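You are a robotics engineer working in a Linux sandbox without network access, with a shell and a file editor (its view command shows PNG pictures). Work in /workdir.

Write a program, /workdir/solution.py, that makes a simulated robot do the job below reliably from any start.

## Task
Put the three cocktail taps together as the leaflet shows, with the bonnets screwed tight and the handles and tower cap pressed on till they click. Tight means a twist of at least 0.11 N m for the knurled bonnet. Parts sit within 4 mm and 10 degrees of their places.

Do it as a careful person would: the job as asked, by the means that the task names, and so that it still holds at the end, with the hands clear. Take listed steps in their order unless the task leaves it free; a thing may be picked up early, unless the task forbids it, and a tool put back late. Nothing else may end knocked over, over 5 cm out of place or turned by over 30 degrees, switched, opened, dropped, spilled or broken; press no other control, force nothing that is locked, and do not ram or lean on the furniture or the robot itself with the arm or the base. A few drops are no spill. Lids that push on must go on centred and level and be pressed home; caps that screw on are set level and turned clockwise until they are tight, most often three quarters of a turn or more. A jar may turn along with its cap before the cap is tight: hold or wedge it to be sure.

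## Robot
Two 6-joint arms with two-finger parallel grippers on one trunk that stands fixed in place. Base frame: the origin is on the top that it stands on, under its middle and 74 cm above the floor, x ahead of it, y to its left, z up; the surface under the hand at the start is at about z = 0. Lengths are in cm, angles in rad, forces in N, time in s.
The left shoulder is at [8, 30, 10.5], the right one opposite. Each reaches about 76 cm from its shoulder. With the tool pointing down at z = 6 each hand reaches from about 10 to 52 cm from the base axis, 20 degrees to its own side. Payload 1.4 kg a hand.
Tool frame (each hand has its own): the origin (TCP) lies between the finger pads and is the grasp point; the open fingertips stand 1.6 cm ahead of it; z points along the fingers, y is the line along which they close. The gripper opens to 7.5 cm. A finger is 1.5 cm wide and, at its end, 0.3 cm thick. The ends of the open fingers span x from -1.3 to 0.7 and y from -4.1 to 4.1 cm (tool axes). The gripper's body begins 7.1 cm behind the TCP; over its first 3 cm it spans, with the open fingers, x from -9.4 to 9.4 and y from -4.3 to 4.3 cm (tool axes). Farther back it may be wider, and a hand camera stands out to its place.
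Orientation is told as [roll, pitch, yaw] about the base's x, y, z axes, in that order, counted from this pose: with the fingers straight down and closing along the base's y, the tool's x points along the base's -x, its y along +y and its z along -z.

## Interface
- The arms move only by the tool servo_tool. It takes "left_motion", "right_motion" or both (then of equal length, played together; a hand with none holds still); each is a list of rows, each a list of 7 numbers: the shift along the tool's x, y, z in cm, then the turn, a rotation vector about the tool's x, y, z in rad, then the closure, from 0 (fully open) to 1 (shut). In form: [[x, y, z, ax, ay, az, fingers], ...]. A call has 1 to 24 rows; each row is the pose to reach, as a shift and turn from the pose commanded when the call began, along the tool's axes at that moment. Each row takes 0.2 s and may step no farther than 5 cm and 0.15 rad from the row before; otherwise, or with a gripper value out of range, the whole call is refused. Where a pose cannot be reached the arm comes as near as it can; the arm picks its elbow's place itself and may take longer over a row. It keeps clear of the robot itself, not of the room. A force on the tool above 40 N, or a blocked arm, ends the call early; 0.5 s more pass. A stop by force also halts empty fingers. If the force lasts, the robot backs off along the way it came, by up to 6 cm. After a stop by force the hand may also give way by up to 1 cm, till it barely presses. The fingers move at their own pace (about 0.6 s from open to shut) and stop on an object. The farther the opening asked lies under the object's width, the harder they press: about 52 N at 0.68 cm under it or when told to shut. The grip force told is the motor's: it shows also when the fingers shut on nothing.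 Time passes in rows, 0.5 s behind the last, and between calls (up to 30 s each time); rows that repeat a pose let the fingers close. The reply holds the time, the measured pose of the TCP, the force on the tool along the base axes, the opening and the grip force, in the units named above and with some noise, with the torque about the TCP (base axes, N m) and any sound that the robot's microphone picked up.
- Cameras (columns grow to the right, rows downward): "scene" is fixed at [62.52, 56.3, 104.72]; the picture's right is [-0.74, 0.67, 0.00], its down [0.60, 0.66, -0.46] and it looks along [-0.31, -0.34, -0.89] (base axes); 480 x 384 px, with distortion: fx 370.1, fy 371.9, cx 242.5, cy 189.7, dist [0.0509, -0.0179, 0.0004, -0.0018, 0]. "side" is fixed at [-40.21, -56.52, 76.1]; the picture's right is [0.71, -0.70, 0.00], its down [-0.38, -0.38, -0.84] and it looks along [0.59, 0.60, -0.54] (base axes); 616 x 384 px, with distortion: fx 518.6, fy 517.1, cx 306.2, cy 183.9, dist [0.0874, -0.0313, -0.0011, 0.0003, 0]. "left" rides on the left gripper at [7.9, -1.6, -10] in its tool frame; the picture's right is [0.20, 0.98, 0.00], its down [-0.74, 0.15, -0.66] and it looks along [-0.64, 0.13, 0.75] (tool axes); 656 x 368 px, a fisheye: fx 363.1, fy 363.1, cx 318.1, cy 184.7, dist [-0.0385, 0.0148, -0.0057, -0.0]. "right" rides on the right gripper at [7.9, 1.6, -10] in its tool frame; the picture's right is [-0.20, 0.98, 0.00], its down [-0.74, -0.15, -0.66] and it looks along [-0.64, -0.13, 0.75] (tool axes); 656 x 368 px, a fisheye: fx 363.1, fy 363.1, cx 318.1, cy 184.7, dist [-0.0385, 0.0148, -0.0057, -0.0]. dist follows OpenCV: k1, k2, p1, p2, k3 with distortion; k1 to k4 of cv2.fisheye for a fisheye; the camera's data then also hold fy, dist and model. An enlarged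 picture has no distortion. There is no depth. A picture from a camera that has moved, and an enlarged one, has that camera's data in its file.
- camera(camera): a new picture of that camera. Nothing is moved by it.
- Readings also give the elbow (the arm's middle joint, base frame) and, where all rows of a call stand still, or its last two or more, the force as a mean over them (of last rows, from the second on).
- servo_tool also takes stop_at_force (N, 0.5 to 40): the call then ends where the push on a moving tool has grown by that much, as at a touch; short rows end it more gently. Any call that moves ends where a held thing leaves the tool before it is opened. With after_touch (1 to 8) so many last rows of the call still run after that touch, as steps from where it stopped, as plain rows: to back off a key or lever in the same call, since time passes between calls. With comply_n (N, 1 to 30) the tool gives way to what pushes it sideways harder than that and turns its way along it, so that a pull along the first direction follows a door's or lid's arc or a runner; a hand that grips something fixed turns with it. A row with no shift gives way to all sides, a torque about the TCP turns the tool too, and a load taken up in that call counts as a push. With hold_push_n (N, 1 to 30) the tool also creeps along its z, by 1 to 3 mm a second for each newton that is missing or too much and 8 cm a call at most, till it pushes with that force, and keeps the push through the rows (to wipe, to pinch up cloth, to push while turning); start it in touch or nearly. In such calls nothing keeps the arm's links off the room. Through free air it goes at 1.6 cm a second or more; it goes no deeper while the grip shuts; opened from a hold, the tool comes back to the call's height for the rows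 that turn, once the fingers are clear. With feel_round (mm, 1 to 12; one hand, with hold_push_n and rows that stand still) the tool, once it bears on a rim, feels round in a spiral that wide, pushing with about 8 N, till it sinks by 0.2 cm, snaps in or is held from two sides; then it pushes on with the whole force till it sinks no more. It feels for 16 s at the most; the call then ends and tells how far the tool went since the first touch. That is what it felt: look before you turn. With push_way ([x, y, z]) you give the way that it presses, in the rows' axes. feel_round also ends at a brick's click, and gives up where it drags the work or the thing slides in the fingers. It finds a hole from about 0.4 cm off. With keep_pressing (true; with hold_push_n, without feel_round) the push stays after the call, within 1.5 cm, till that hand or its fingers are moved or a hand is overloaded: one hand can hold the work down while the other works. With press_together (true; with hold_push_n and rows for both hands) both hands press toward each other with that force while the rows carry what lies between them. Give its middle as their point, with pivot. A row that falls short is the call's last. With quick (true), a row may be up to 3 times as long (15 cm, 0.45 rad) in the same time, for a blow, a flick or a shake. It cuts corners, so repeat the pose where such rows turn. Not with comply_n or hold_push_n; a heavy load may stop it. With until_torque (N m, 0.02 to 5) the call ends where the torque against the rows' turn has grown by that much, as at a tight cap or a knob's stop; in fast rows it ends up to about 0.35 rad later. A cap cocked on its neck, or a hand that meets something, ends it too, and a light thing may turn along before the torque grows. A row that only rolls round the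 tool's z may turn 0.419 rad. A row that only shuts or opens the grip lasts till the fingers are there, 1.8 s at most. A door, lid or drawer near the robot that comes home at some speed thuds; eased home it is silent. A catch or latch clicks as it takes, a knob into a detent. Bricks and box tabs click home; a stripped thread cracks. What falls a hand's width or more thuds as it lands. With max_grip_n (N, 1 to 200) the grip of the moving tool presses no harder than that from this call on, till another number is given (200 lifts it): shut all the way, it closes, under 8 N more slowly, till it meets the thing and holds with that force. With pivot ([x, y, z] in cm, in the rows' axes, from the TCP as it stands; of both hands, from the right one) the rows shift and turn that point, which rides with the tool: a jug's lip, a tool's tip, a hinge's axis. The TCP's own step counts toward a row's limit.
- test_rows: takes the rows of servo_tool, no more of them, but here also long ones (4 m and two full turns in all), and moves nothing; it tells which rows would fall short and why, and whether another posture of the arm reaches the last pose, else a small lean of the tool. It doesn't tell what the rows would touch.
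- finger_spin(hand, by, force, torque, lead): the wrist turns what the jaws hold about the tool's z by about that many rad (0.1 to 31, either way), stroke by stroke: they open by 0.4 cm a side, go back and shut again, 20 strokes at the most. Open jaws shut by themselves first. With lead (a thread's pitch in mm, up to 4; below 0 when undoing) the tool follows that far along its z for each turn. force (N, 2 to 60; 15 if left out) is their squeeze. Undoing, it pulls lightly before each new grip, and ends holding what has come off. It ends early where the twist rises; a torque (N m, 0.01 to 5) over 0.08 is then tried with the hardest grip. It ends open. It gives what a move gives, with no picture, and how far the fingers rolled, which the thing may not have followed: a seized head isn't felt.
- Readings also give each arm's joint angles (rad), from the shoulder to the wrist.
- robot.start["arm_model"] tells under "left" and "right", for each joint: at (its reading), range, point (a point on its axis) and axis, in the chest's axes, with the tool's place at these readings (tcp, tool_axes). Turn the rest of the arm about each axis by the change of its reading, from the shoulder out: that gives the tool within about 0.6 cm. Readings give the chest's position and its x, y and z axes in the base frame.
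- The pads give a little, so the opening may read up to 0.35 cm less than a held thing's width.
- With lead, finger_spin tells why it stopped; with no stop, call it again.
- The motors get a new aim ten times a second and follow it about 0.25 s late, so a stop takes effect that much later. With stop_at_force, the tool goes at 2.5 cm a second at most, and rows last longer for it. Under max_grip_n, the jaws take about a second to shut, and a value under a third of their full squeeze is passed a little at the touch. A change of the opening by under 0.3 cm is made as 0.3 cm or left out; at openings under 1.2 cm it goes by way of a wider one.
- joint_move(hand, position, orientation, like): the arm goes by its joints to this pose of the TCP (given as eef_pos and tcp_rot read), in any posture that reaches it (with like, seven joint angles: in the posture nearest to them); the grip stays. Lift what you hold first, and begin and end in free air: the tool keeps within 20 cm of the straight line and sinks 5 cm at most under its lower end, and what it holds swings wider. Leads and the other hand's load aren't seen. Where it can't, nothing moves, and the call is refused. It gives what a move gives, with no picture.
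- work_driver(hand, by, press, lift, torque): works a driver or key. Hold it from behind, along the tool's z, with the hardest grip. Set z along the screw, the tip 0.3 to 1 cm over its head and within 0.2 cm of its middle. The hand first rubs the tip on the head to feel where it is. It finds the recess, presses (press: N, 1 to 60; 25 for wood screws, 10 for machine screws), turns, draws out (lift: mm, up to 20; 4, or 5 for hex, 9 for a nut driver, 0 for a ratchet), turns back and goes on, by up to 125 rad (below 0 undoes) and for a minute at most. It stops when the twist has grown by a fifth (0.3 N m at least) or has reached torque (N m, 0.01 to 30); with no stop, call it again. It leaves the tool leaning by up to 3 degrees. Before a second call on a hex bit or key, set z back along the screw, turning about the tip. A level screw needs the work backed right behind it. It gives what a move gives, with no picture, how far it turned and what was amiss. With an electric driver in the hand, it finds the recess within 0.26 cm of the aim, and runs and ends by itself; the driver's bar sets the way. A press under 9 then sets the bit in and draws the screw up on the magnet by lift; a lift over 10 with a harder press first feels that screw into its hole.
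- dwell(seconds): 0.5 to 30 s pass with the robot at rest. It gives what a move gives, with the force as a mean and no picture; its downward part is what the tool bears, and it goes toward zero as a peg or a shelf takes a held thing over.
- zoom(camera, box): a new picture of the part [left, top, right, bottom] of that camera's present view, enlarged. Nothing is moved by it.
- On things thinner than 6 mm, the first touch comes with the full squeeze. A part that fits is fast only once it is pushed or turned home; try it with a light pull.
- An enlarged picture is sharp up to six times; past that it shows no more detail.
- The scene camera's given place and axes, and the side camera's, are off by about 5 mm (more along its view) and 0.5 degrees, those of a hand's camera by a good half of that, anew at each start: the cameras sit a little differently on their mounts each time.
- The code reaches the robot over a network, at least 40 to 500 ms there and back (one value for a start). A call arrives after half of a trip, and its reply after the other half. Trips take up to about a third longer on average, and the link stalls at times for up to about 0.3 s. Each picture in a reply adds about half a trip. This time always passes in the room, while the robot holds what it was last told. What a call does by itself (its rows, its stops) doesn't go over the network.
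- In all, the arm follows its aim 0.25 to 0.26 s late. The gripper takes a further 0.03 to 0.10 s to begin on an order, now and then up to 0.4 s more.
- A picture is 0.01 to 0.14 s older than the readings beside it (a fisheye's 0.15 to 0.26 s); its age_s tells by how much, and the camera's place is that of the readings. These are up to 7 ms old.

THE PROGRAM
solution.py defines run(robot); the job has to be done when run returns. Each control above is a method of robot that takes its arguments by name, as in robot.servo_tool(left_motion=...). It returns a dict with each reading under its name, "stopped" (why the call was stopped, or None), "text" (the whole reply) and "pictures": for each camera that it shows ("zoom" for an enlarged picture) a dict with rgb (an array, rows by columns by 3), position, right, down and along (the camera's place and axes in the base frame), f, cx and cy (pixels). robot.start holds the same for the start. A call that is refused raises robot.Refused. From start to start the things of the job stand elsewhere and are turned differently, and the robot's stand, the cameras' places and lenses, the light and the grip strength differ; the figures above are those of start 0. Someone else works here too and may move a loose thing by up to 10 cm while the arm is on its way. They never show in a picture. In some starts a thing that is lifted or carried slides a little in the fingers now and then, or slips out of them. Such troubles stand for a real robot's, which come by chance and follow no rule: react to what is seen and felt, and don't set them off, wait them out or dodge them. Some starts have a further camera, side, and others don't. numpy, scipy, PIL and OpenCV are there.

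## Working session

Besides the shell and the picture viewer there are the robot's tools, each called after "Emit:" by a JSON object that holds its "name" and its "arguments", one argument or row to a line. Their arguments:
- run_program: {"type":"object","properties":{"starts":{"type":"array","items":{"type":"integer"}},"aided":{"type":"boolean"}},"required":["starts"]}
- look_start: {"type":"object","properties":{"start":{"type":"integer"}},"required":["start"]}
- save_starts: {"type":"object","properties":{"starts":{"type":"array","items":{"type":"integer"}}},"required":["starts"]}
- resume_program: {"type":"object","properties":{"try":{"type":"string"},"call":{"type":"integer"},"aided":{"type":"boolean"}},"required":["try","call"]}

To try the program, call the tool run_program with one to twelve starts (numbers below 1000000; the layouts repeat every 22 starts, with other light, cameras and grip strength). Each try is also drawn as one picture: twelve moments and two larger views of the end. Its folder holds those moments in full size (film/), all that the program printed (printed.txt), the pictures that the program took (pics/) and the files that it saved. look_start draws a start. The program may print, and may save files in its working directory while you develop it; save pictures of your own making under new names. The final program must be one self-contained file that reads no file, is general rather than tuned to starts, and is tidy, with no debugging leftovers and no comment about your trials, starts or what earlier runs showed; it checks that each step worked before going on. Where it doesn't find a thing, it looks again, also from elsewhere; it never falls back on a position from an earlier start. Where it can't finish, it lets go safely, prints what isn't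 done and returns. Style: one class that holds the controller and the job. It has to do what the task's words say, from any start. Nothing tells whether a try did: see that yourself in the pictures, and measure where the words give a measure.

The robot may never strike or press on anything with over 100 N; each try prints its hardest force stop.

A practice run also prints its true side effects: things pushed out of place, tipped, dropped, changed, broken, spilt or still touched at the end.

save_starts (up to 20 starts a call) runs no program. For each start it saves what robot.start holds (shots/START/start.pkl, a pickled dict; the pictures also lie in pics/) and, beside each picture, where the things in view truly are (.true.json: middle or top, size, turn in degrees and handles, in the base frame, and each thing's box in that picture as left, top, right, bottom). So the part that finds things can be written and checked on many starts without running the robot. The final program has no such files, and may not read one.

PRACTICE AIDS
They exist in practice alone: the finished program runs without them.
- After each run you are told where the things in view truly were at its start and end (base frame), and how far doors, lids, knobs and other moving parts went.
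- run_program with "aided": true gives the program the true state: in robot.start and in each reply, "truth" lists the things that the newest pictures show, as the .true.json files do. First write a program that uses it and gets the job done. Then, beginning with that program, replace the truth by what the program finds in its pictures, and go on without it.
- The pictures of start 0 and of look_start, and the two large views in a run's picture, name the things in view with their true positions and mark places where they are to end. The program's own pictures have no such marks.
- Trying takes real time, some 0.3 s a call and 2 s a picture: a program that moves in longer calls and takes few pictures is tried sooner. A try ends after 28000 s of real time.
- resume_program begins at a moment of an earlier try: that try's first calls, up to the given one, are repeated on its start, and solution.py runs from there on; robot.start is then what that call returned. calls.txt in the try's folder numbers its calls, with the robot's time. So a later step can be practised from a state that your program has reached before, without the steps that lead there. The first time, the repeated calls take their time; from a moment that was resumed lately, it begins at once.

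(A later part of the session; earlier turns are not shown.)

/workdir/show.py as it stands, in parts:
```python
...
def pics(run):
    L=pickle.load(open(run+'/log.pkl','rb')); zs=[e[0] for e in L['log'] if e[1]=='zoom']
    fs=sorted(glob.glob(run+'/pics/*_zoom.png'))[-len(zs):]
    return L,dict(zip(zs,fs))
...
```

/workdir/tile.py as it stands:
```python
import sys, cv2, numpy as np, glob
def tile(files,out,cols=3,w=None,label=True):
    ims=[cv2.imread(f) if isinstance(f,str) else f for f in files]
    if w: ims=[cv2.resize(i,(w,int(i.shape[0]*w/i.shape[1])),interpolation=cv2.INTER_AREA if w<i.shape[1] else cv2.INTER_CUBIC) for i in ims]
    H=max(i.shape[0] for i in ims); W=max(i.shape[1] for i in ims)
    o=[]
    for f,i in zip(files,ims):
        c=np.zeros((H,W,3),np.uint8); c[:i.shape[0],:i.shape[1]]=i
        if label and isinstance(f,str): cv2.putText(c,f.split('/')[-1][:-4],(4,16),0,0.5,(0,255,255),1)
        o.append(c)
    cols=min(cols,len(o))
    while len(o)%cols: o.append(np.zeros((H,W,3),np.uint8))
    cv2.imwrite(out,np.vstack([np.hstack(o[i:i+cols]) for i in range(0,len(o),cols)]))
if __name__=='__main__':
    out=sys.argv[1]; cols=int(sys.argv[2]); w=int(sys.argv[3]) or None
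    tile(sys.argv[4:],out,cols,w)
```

Emit:
{"name": "run_program", "arguments": {
  "starts": [0,1,2,3,4,5,7,8,9,13],
  "aided": true
}}

```text
start 0: the program ran to its end; ended at 9 s after 12 calls; force stops 0; side effects: none; picture: runs/019_start0/film.png
truly, at the start (base frame, cm): drip tray middle [20.8, 38.8, 1.1], turned -96.0 degrees; drip grate middle [36.8, 38.4, 1.6], turned -93.0 degrees; negroni badge middle [45.1, -16.4, 4.7], turned -86.0 degrees; valve lever middle [39.4, -9.7, 2.8], turned -86.0 degrees; nylon bush middle [10.6, 6.1, 0.5], turned -78.0 degrees; spritz badge middle [45.5, -23.3, 4.7], turned -86.0 degrees; valve lever middle [39.9, -16.7, 2.8], turned -86.0 degrees; nylon bush middle [11.7, -4.3, 0.5], turned -94.0 degrees; mojito badge middle [44.6, -9.4, 4.7], turned -86.0 degrees; valve lever middle [40.4, -23.7, 2.8], turned -86.0 degrees; nylon bush middle [13.5, -18.1, 0.5], turned -116.0 degrees; tower cap middle [47.0, 30.5, 1.5], turned -90.0 degrees; knurled bonnet middle [30.3, -15.0, 1.1], turned -70.0 degrees; tap handle middle [49.8, -9.0, 5.5], turned -86.0 degrees; knurled bonnet middle [15.4, -22.5, 1.1], turned -93.0 degrees; tap handle middle [50.3, -16.0, 5.5], turned -86.0 degrees
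truly, at the end (base frame, cm): drip tray middle [20.8, 38.8, 1.1], turned -96.0 degrees; drip grate middle [36.8, 38.4, 1.6], turned -93.0 degrees; negroni badge middle [45.1, -16.4, 4.7], turned -86.0 degrees; valve lever middle [39.4, -9.7, 2.8], turned -86.0 degrees; nylon bush middle [10.6, 6.1, 0.5], turned -78.0 degrees; spritz badge middle [45.5, -23.3, 4.7], turned -86.0 degrees; valve lever middle [39.9, -16.7, 2.8], turned -86.0 degrees; nylon bush middle [11.7, -4.3, 0.5], turned -94.0 degrees; mojito badge middle [44.6, -9.4, 4.7], turned -86.0 degrees; valve lever middle [40.4, -23.7, 2.8], turned -86.0 degrees; nylon bush middle [13.5, -18.1, 0.5], turned -116.0 degrees; tower cap middle [47.0, 30.5, 1.5], turned -90.0 degrees; knurled bonnet middle [30.3, -15.0, 1.1], turned -70.0 degrees; tap handle middle [49.8, -9.0, 5.5], turned -86.0 degrees; knurled bonnet middle [15.4, -22.5, 1.1], turned -93.0 degrees; tap handle middle [50.3, -16.0, 5.5], turned -86.0 degrees
calls 12 real 11

start 1: the program ran to its end; ended at 10 s after 12 calls; force stops 0; side effects: none; picture: runs/019_start1/film.png
truly, at the start (base frame, cm): drip tray middle [25.0, 42.5, 1.1], turned -92.0 degrees; drip grate middle [43.2, 40.5, 1.6], turned -103.0 degrees; negroni badge middle [37.9, -17.5, 4.7], turned -88.0 degrees; valve lever middle [32.5, -10.7, 2.8], turned -88.0 degrees; nylon bush middle [13.6, 2.5, 0.5], turned -62.0 degrees; spritz badge middle [38.2, -24.5, 4.7], turned -88.0 degrees; valve lever middle [32.8, -17.7, 2.8], turned -88.0 degrees; nylon bush middle [21.4, -7.7, 0.5], turned -73.0 degrees; mojito badge middle [37.7, -10.5, 4.7], turned -88.0 degrees; valve lever middle [33.0, -24.7, 2.8], turned -88.0 degrees; nylon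 bush middle [25.6, -16.0, 0.5], turned -88.0 degrees; tower cap middle [49.5, 19.2, 1.5], turned -125.0 degrees; knurled bonnet middle [16.0, -5.1, 1.1], turned -55.0 degrees; tap handle middle [42.9, -10.4, 5.5], turned -88.0 degrees; knurled bonnet middle [15.4, -21.6, 1.1], turned -109.0 degrees; tap handle middle [43.1, -17.4, 5.5], turned -88.0 degrees
truly, at the end (base frame, cm): drip tray middle [25.0, 42.5, 1.1], turned -92.0 degrees; drip grate middle [43.2, 40.5, 1.6], turned -103.0 degrees; negroni badge middle [37.9, -17.5, 4.7], turned -88.0 degrees; valve lever middle [32.5, -10.7, 2.8], turned -88.0 degrees; nylon bush middle [13.6, 2.5, 0.5], turned -62.0 degrees; spritz badge middle [38.2, -24.5, 4.7], turned -88.0 degrees; valve lever middle [32.8, -17.7, 2.8], turned -88.0 degrees; nylon bush middle [21.4, -7.7, 0.5], turned -73.0 degrees; mojito badge middle [37.7, -10.5, 4.7], turned -88.0 degrees; valve lever middle [33.0, -24.7, 2.8], turned -88.0 degrees; nylon bush middle [25.6, -16.0, 0.5], turned -88.0 degrees; tower cap middle [49.5, 19.2, 1.5], turned -125.0 degrees; knurled bonnet middle [16.0, -5.1, 1.1], turned -55.0 degrees; tap handle middle [42.9, -10.4, 5.5], turned -88.0 degrees; knurled bonnet middle [15.4, -21.6, 1.1], turned -109.0 degrees; tap handle middle [43.1, -17.4, 5.5], turned -88.0 degrees
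calls 12 real 11

start 2: the program ran to its end; ended at 13 s after 12 calls; force stops 0; side effects: none; picture: runs/019_start2/film.png
truly, at the start (base frame, cm): drip tray middle [21.2, 13.6, 1.1], turned -124.0 degrees; drip grate middle [38.3, 21.1, 1.6], turned -93.0 degrees; negroni badge middle [44.9, -36.9, 4.7], turned -90.0 degrees; valve lever middle [39.7, -29.9, 2.8], turned -90.0 degrees; nylon bush middle [25.0, -28.4, 0.5], turned -82.0 degrees; spritz badge middle [44.8, -43.9, 4.7], turned -90.0 degrees; valve lever middle [39.7, -36.9, 2.8], turned -90.0 degrees; nylon bush middle [18.2, -28.8, 0.5], turned -85.0 degrees; mojito badge middle [44.9, -29.9, 4.7], turned -90.0 degrees; valve lever middle [39.6, -43.9, 2.8], turned -90.0 degrees; nylon bush middle [34.0, -49.8, 0.5], turned -83.0 degrees; tower cap middle [48.3, 13.6, 1.5], turned -68.0 degrees; knurled bonnet middle [29.6, -27.4, 1.1], turned -70.0 degrees; tap handle middle [50.1, -29.9, 5.5], turned -90.0 degrees; knurled bonnet middle [16.2, -41.3, 1.1], turned -92.0 degrees; tap handle middle [50.1, -36.9, 5.5], turned -90.0 degrees
truly, at the end (base frame, cm): drip tray middle [21.2, 13.6, 1.1], turned -124.0 degrees; drip grate middle [38.3, 21.1, 1.6], turned -93.0 degrees; negroni badge middle [44.9, -36.9, 4.7], turned -90.0 degrees; valve lever middle [39.7, -29.9, 2.8], turned -90.0 degrees; nylon bush middle [25.0, -28.4, 0.5], turned -82.0 degrees; spritz badge middle [44.8, -43.9, 4.7], turned -90.0 degrees; valve lever middle [39.7, -36.9, 2.8], turned -90.0 degrees; nylon bush middle [18.2, -28.8, 0.5], turned -85.0 degrees; mojito badge middle [44.9, -29.9, 4.7], turned -90.0 degrees; valve lever middle [39.6, -43.9, 2.8], turned -90.0 degrees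; nylon bush middle [34.0, -49.8, 0.5], turned -83.0 degrees; tower cap middle [48.3, 13.6, 1.5], turned -68.0 degrees; knurled bonnet middle [29.6, -27.4, 1.1], turned -70.0 degrees; tap handle middle [50.1, -29.9, 5.5], turned -90.0 degrees; knurled bonnet middle [16.2, -41.3, 1.1], turned -92.0 degrees; tap handle middle [50.1, -36.9, 5.5], turned -90.0 degrees
calls 12 real 13

start 3: the program ran to its end; ended at 10 s after 12 calls; force stops 0; side effects: none; picture: runs/019_start3/film.png
truly, at the start (base frame, cm): drip tray middle [24.0, 41.8, 1.1], turned -101.0 degrees; drip grate middle [40.0, 42.8, 1.6], turned -82.0 degrees; negroni badge middle [36.8, -23.3, 4.7], turned -95.0 degrees; valve lever middle [32.2, -15.9, 2.8], turned -95.0 degrees; nylon bush middle [15.0, 5.7, 0.5], turned -51.0 degrees; spritz badge middle [36.2, -30.3, 4.7], turned -95.0 degrees; valve lever middle [31.6, -22.9, 2.8], turned -95.0 degrees; nylon bush middle [21.3, -16.3, 0.5], turned -80.0 degrees; mojito badge middle [37.4, -16.3, 4.7], turned -95.0 degrees; valve lever middle [31.1, -29.9, 2.8], turned -95.0 degrees; nylon bush middle [24.8, -28.6, 0.5], turned -57.0 degrees; tower cap middle [48.0, 25.4, 1.5], turned -95.0 degrees; knurled bonnet middle [34.0, -9.0, 1.1], turned -98.0 degrees; tap handle middle [42.6, -16.8, 5.5], turned -95.0 degrees; knurled bonnet middle [14.7, -14.8, 1.1], turned -55.0 degrees; tap handle middle [42.0, -23.7, 5.5], turned -95.0 degrees
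truly, at the end (base frame, cm): drip tray middle [24.0, 41.8, 1.1], turned -101.0 degrees; drip grate middle [40.0, 42.8, 1.6], turned -82.0 degrees; negroni badge middle [36.8, -23.3, 4.7], turned -95.0 degrees; valve lever middle [32.2, -15.9, 2.8], turned -95.0 degrees; nylon bush middle [15.0, 5.7, 0.5], turned -51.0 degrees; spritz badge middle [36.2, -30.3, 4.7], turned -95.0 degrees; valve lever middle [31.6, -22.9, 2.8], turned -95.0 degrees; mojito badge middle [37.4, -16.3, 4.7], turned -95.0 degrees; valve lever middle [31.1, -29.9, 2.8], turned -95.0 degrees; nylon bush middle [24.8, -28.6, 0.5], turned -57.0 degrees; tower cap middle [48.0, 25.4, 1.5], turned -95.0 degrees; knurled bonnet middle [34.0, -9.0, 1.1], turned -98.0 degrees; tap handle middle [42.6, -16.8, 5.5], turned -95.0 degrees; knurled bonnet middle [14.7, -14.8, 1.1], turned -55.0 degrees; tap handle middle [42.0, -23.7, 5.5], turned -95.0 degrees; knurled bonnet middle [11.3, -21.8, 1.1], turned -104.0 degrees
calls 12 real 11

start 4: the program ran to its end; ended at 11 s after 12 calls; force stops 0; side effects: none; picture: runs/019_start4/film.png
truly, at the start (base frame, cm): drip tray middle [23.4, 39.0, 1.1], turned -94.0 degrees; drip grate middle [38.4, 44.4, 1.6], turned -82.0 degrees; negroni badge middle [39.2, -20.4, 4.7], turned -93.0 degrees; valve lever middle [34.4, -13.1, 2.8], turned -93.0 degrees; nylon bush middle [25.0, -6.1, 0.5], turned -103.0 degrees; spritz badge middle [38.8, -27.4, 4.7], turned -93.0 degrees; valve lever middle [34.0, -20.1, 2.8], turned -93.0 degrees; nylon bush middle [26.0, -19.4, 0.5], turned -118.0 degrees; mojito badge middle [39.6, -13.4, 4.7], turned -93.0 degrees; valve lever middle [33.6, -27.1, 2.8], turned -93.0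 degrees; nylon bush middle [25.6, -29.6, 0.5], turned -116.0 degrees; tower cap middle [48.9, 32.9, 1.5], turned -88.0 degrees; knurled bonnet middle [10.8, -2.1, 1.1], turned -101.0 degrees; tap handle middle [44.8, -13.7, 5.5], turned -93.0 degrees; knurled bonnet middle [20.5, -12.1, 1.1], turned -110.0 degrees; tap handle middle [44.4, -20.7, 5.5], turned -93.0 degrees
truly, at the end (base frame, cm): drip tray middle [23.4, 39.0, 1.1], turned -94.0 degrees; drip grate middle [38.4, 44.4, 1.6], turned -82.0 degrees; negroni badge middle [39.2, -20.4, 4.7], turned -93.0 degrees; valve lever middle [34.4, -13.1, 2.8], turned -93.0 degrees; nylon bush middle [25.0, -6.1, 0.5], turned -103.0 degrees; spritz badge middle [38.8, -27.4, 4.7], turned -93.0 degrees; valve lever middle [34.0, -20.1, 2.8], turned -93.0 degrees; nylon bush middle [26.0, -19.4, 0.5], turned -118.0 degrees; mojito badge middle [39.6, -13.4, 4.7], turned -93.0 degrees; valve lever middle [33.6, -27.1, 2.8], turned -93.0 degrees; nylon bush middle [25.6, -29.6, 0.5], turned -116.0 degrees; tower cap middle [48.9, 32.9, 1.5], turned -88.0 degrees; knurled bonnet middle [10.8, -2.1, 1.1], turned -101.0 degrees; tap handle middle [44.8, -13.7, 5.5], turned -93.0 degrees; knurled bonnet middle [20.5, -12.1, 1.1], turned -110.0 degrees; tap handle middle [44.4, -20.7, 5.5], turned -93.0 degrees
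calls 12 real 11

start 5: the program ran to its end; ended at 11 s after 12 calls; force stops 0; side effects: none; picture: runs/019_start5/film.png
truly, at the start (base frame, cm): drip tray middle [23.3, 41.3, 1.1], turned -73.0 degrees; drip grate middle [38.5, 38.5, 1.6], turned -90.0 degrees; negroni badge middle [43.2, -21.4, 4.7], turned -99.0 degrees; valve lever middle [39.1, -13.7, 2.8], turned -99.0 degrees; nylon bush middle [26.3, -7.2, 0.5], turned -119.0 degrees; spritz badge middle [42.1, -28.4, 4.7], turned -99.0 degrees; valve lever middle [38.0, -20.7, 2.8], turned -99.0 degrees; nylon bush middle [19.8, -16.5, 0.5], turned -87.0 degrees; mojito badge middle [44.2, -14.5, 4.7], turned -99.0 degrees; valve lever middle [37.0, -27.6, 2.8], turned -99.0 degrees; nylon bush middle [16.9, -20.3, 0.5], turned -124.0 degrees; tower cap middle [47.0, 30.5, 1.5], turned -90.0 degrees; knurled bonnet middle [30.2, -18.3, 1.1], turned -77.0 degrees; tap handle middle [49.4, -15.3, 5.5], turned -99.0 degrees; knurled bonnet middle [12.2, -14.1, 1.1], turned -83.0 degrees; tap handle middle [48.3, -22.2, 5.5], turned -99.0 degrees
truly, at the end (base frame, cm): drip tray middle [23.3, 41.3, 1.1], turned -73.0 degrees; drip grate middle [38.5, 38.5, 1.6], turned -90.0 degrees; negroni badge middle [43.2, -21.4, 4.7], turned -99.0 degrees; valve lever middle [39.1, -13.7, 2.8], turned -99.0 degrees; nylon bush middle [26.3, -7.2, 0.5], turned -119.0 degrees; spritz badge middle [42.1, -28.4, 4.7], turned -99.0 degrees; valve lever middle [38.0, -20.7, 2.8], turned -99.0 degrees; nylon bush middle [19.8, -16.5, 0.5], turned -87.0 degrees; mojito badge middle [44.2, -14.5, 4.7], turned -99.0 degrees; valve lever middle [37.0, -27.6, 2.8], turned -99.0 degrees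; nylon bush middle [16.9, -20.3, 0.5], turned -124.0 degrees; tower cap middle [47.0, 30.5, 1.5], turned -90.0 degrees; knurled bonnet middle [30.2, -18.3, 1.1], turned -77.0 degrees; tap handle middle [49.4, -15.3, 5.5], turned -99.0 degrees; knurled bonnet middle [12.2, -14.1, 1.1], turned -83.0 degrees; tap handle middle [48.3, -22.2, 5.5], turned -99.0 degrees
calls 12 real 12

start 7: the program ran to its end; ended at 9 s after 12 calls; force stops 0; side effects: none; picture: runs/019_start7/film.png
truly, at the start (base frame, cm): drip tray middle [26.6, 44.8, 1.1], turned -91.0 degrees; drip grate middle [37.6, 39.5, 1.6], turned -92.0 degrees; negroni badge middle [39.0, -18.0, 4.7], turned -69.0 degrees; valve lever middle [31.6, -13.3, 2.8], turned -69.0 degrees; nylon bush middle [14.9, 3.8, 0.5], turned -65.0 degrees; spritz badge middle [41.5, -24.5, 4.7], turned -69.0 degrees; valve lever middle [34.1, -19.8, 2.8], turned -69.0 degrees; nylon bush middle [14.1, -4.9, 0.5], turned -67.0 degrees; mojito badge middle [36.5, -11.5, 4.7], turned -69.0 degrees; valve lever middle [36.6, -26.4, 2.8], turned -69.0 degrees; nylon bush middle [18.6, -30.1, 0.5], turned -94.0 degrees; tower cap middle [47.0, 30.5, 1.5], turned -90.0 degrees; knurled bonnet middle [16.8, -13.5, 1.1], turned -125.0 degrees; tap handle middle [41.3, -9.6, 5.5], turned -69.0 degrees; knurled bonnet middle [24.1, -21.7, 1.1], turned -87.0 degrees; tap handle middle [43.8, -16.1, 5.5], turned -69.0 degrees
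truly, at the end (base frame, cm): drip tray middle [26.6, 44.8, 1.1], turned -91.0 degrees; drip grate middle [37.6, 39.5, 1.6], turned -92.0 degrees; negroni badge middle [39.0, -18.0, 4.7], turned -69.0 degrees; valve lever middle [31.6, -13.3, 2.8], turned -69.0 degrees; nylon bush middle [14.9, 3.8, 0.5], turned -65.0 degrees; spritz badge middle [41.5, -24.5, 4.7], turned -69.0 degrees; valve lever middle [34.1, -19.8, 2.8], turned -69.0 degrees; nylon bush middle [14.1, -4.9, 0.5], turned -67.0 degrees; mojito badge middle [36.5, -11.5, 4.7], turned -69.0 degrees; valve lever middle [36.6, -26.4, 2.8], turned -69.0 degrees; nylon bush middle [18.6, -30.1, 0.5], turned -94.0 degrees; tower cap middle [47.0, 30.5, 1.5], turned -90.0 degrees; knurled bonnet middle [16.8, -13.5, 1.1], turned -125.0 degrees; tap handle middle [41.3, -9.6, 5.5], turned -69.0 degrees; knurled bonnet middle [24.1, -21.7, 1.1], turned -87.0 degrees; tap handle middle [43.8, -16.1, 5.5], turned -69.0 degrees
calls 12 real 10

start 8: the program ran to its end; ended at 16 s after 12 calls; force stops 0; side effects: none; picture: runs/019_start8/film.png
truly, at the start (base frame, cm): drip tray middle [21.4, 38.6, 1.1], turned -85.0 degrees; drip grate middle [34.0, 43.0, 1.6], turned -82.0 degrees; negroni badge middle [41.2, -22.6, 4.7], turned -58.0 degrees; valve lever middle [33.1, -19.4, 2.8], turned -58.0 degrees; nylon bush middle [13.0, -0.4, 0.5], turned -91.0 degrees; spritz badge middle [44.9, -28.6, 4.7], turned -58.0 degrees; valve lever middle [36.8, -25.4, 2.8], turned -58.0 degrees; nylon bush middle [13.7, -11.8, 0.5], turned -123.0 degrees; mojito badge middle [37.5, -16.7, 4.7], turned -58.0 degrees; valve lever middle [40.5, -31.3, 2.8], turned -58.0 degrees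; nylon bush middle [17.2, -22.4, 0.5], turned -84.0 degrees; tower cap middle [47.2, 32.4, 1.5], turned -87.0 degrees; knurled bonnet middle [16.4, -6.3, 1.1], turned -103.0 degrees; tap handle middle [41.9, -14.0, 5.5], turned -58.0 degrees; knurled bonnet middle [19.1, -15.1, 1.1], turned -104.0 degrees; tap handle middle [45.6, -19.9, 5.5], turned -58.0 degrees
truly, at the end (base frame, cm): drip tray middle [21.4, 38.6, 1.1], turned -85.0 degrees; drip grate middle [34.0, 43.0, 1.6], turned -82.0 degrees; negroni badge middle [41.2, -22.6, 4.7], turned -58.0 degrees; valve lever middle [33.1, -19.4, 2.8], turned -58.0 degrees; nylon bush middle [13.0, -0.4, 0.5], turned -91.0 degrees; spritz badge middle [44.9, -28.6, 4.7], turned -58.0 degrees; valve lever middle [36.8, -25.4, 2.8], turned -58.0 degrees; nylon bush middle [13.7, -11.8, 0.5], turned -123.0 degrees; mojito badge middle [37.5, -16.7, 4.7], turned -58.0 degrees; valve lever middle [40.5, -31.3, 2.8], turned -58.0 degrees; nylon bush middle [17.2, -22.4, 0.5], turned -84.0 degrees; tower cap middle [47.2, 32.4, 1.5], turned -87.0 degrees; knurled bonnet middle [16.4, -6.3, 1.1], turned -103.0 degrees; tap handle middle [41.9, -14.0, 5.5], turned -58.0 degrees; knurled bonnet middle [19.1, -15.1, 1.1], turned -104.0 degrees; tap handle middle [45.6, -19.9, 5.5], turned -58.0 degrees
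calls 12 real 14

start 9: the program ran to its end; ended at 14 s after 12 calls; force stops 0; side effects: none; picture: runs/019_start9/film.png
truly, at the start (base frame, cm): drip tray middle [79.0, 12.0, 1.1], turned -178.0 degrees; drip grate middle [78.4, -2.8, 1.6], turned -163.0 degrees; negroni badge middle [24.2, -18.6, 4.7], turned 164.0 degrees; valve lever middle [32.3, -15.6, 2.8], turned 164.0 degrees; nylon bush middle [45.8, 19.6, 0.5], turned 176.0 degrees; spritz badge middle [17.4, -16.7, 4.7], turned 164.0 degrees; valve lever middle [25.6, -13.6, 2.8], turned 164.0 degrees; nylon bush middle [19.5, 6.8, 0.5], turned -147.0 degrees; mojito badge middle [30.9, -20.6, 4.7], turned 164.0 degrees; valve lever middle [18.9, -11.7, 2.8], turned 164.0 degrees; nylon bush middle [26.5, -1.7, 0.5], turned -144.0 degrees; tower cap middle [70.6, -17.1, 1.5], turned 176.0 degrees; knurled bonnet middle [21.7, -1.9, 1.1], turned -154.0 degrees; tap handle middle [29.4, -25.6, 5.5], turned 164.0 degrees; knurled bonnet middle [23.0, 15.6, 1.1], turned -168.0 degrees; tap handle middle [22.7, -23.6, 5.5], turned 164.0 degrees
truly, at the end (base frame, cm): drip tray middle [79.0, 12.0, 1.1], turned -178.0 degrees; drip grate middle [78.4, -2.8, 1.6], turned -163.0 degrees; negroni badge middle [24.2, -18.6, 4.7], turned 164.0 degrees; valve lever middle [32.3, -15.6, 2.8], turned 164.0 degrees; nylon bush middle [45.8, 19.6, 0.5], turned 176.0 degrees; spritz badge middle [17.4, -16.7, 4.7], turned 164.0 degrees; valve lever middle [25.6, -13.6, 2.8], turned 164.0 degrees; nylon bush middle [19.5, 6.8, 0.5], turned -147.0 degrees; mojito badge middle [30.9, -20.6, 4.7], turned 164.0 degrees; valve lever middle [18.9, -11.7, 2.8], turned 164.0 degrees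; nylon bush middle [26.5, -1.7, 0.5], turned -144.0 degrees; tower cap middle [70.6, -17.1, 1.5], turned 176.0 degrees; knurled bonnet middle [21.7, -1.9, 1.1], turned -154.0 degrees; tap handle middle [29.4, -25.6, 5.5], turned 164.0 degrees; knurled bonnet middle [23.0, 15.6, 1.1], turned -168.0 degrees; tap handle middle [22.7, -23.6, 5.5], turned 164.0 degrees
calls 12 real 13

start 13: the program ran to its end; ended at 11 s after 12 calls; force stops 0; side effects: none; picture: runs/019_start13/film.png
truly, at the start (base frame, cm): drip tray middle [23.0, 32.5, 1.1], turned -103.0 degrees; drip grate middle [36.9, 29.2, 1.6], turned -93.0 degrees; negroni badge middle [45.3, -27.9, 4.7], turned -67.0 degrees; valve lever middle [37.7, -23.6, 2.8], turned -67.0 degrees; nylon bush middle [15.2, -13.1, 0.5], turned -80.0 degrees; spritz badge middle [48.0, -34.4, 4.7], turned -67.0 degrees; valve lever middle [40.5, -30.0, 2.8], turned -67.0 degrees; nylon bush middle [22.8, -31.3, 0.5], turned -107.0 degrees; mojito badge middle [42.5, -21.5, 4.7], turned -67.0 degrees; valve lever middle [43.3, -36.4, 2.8], turned -67.0 degrees; nylon bush middle [26.5, -37.2, 0.5], turned -66.0 degrees; tower cap middle [47.0, 20.5, 1.5], turned -90.0 degrees; knurled bonnet middle [10.5, -14.5, 1.1], turned -123.0 degrees; tap handle middle [47.3, -19.5, 5.5], turned -67.0 degrees; knurled bonnet middle [16.4, -30.7, 1.1], turned -56.0 degrees; tap handle middle [50.0, -25.9, 5.5], turned -67.0 degrees
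truly, at the end (base frame, cm): drip tray middle [23.0, 32.5, 1.1], turned -103.0 degrees; drip grate middle [36.9, 29.2, 1.6], turned -93.0 degrees; negroni badge middle [45.3, -27.9, 4.7], turned -67.0 degrees; valve lever middle [37.7, -23.6, 2.8], turned -67.0 degrees; nylon bush middle [15.2, -13.1, 0.5], turned -80.0 degrees; spritz badge middle [48.0, -34.4, 4.7], turned -67.0 degrees; valve lever middle [40.5, -30.0, 2.8], turned -67.0 degrees; nylon bush middle [22.8, -31.3, 0.5], turned -107.0 degrees; mojito badge middle [42.5, -21.5, 4.7], turned -67.0 degrees; valve lever middle [43.3, -36.4, 2.8], turned -67.0 degrees; nylon bush middle [26.5, -37.2, 0.5], turned -66.0 degrees; tower cap middle [47.0, 20.5, 1.5], turned -90.0 degrees; knurled bonnet middle [10.5, -14.5, 1.1], turned -123.0 degrees; tap handle middle [47.3, -19.5, 5.5], turned -67.0 degrees; knurled bonnet middle [16.4, -30.7, 1.1], turned -56.0 degrees; tap handle middle [50.0, -25.9, 5.5], turned -67.0 degrees
calls 12 real 11
```

```bash
cd /workdir; cat > t3.py <<'E'
from dev import *
import show
ims=[]
for S in (0,2,8,9):
    L,P=show.pics(f'runs/019_start{S}')
    ims+=[P[n] for n in (5,6,9,10)]
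tile(ims,'view/a.png',4,440,False)
E
python3 t3.py
```

```text
(no output)
```

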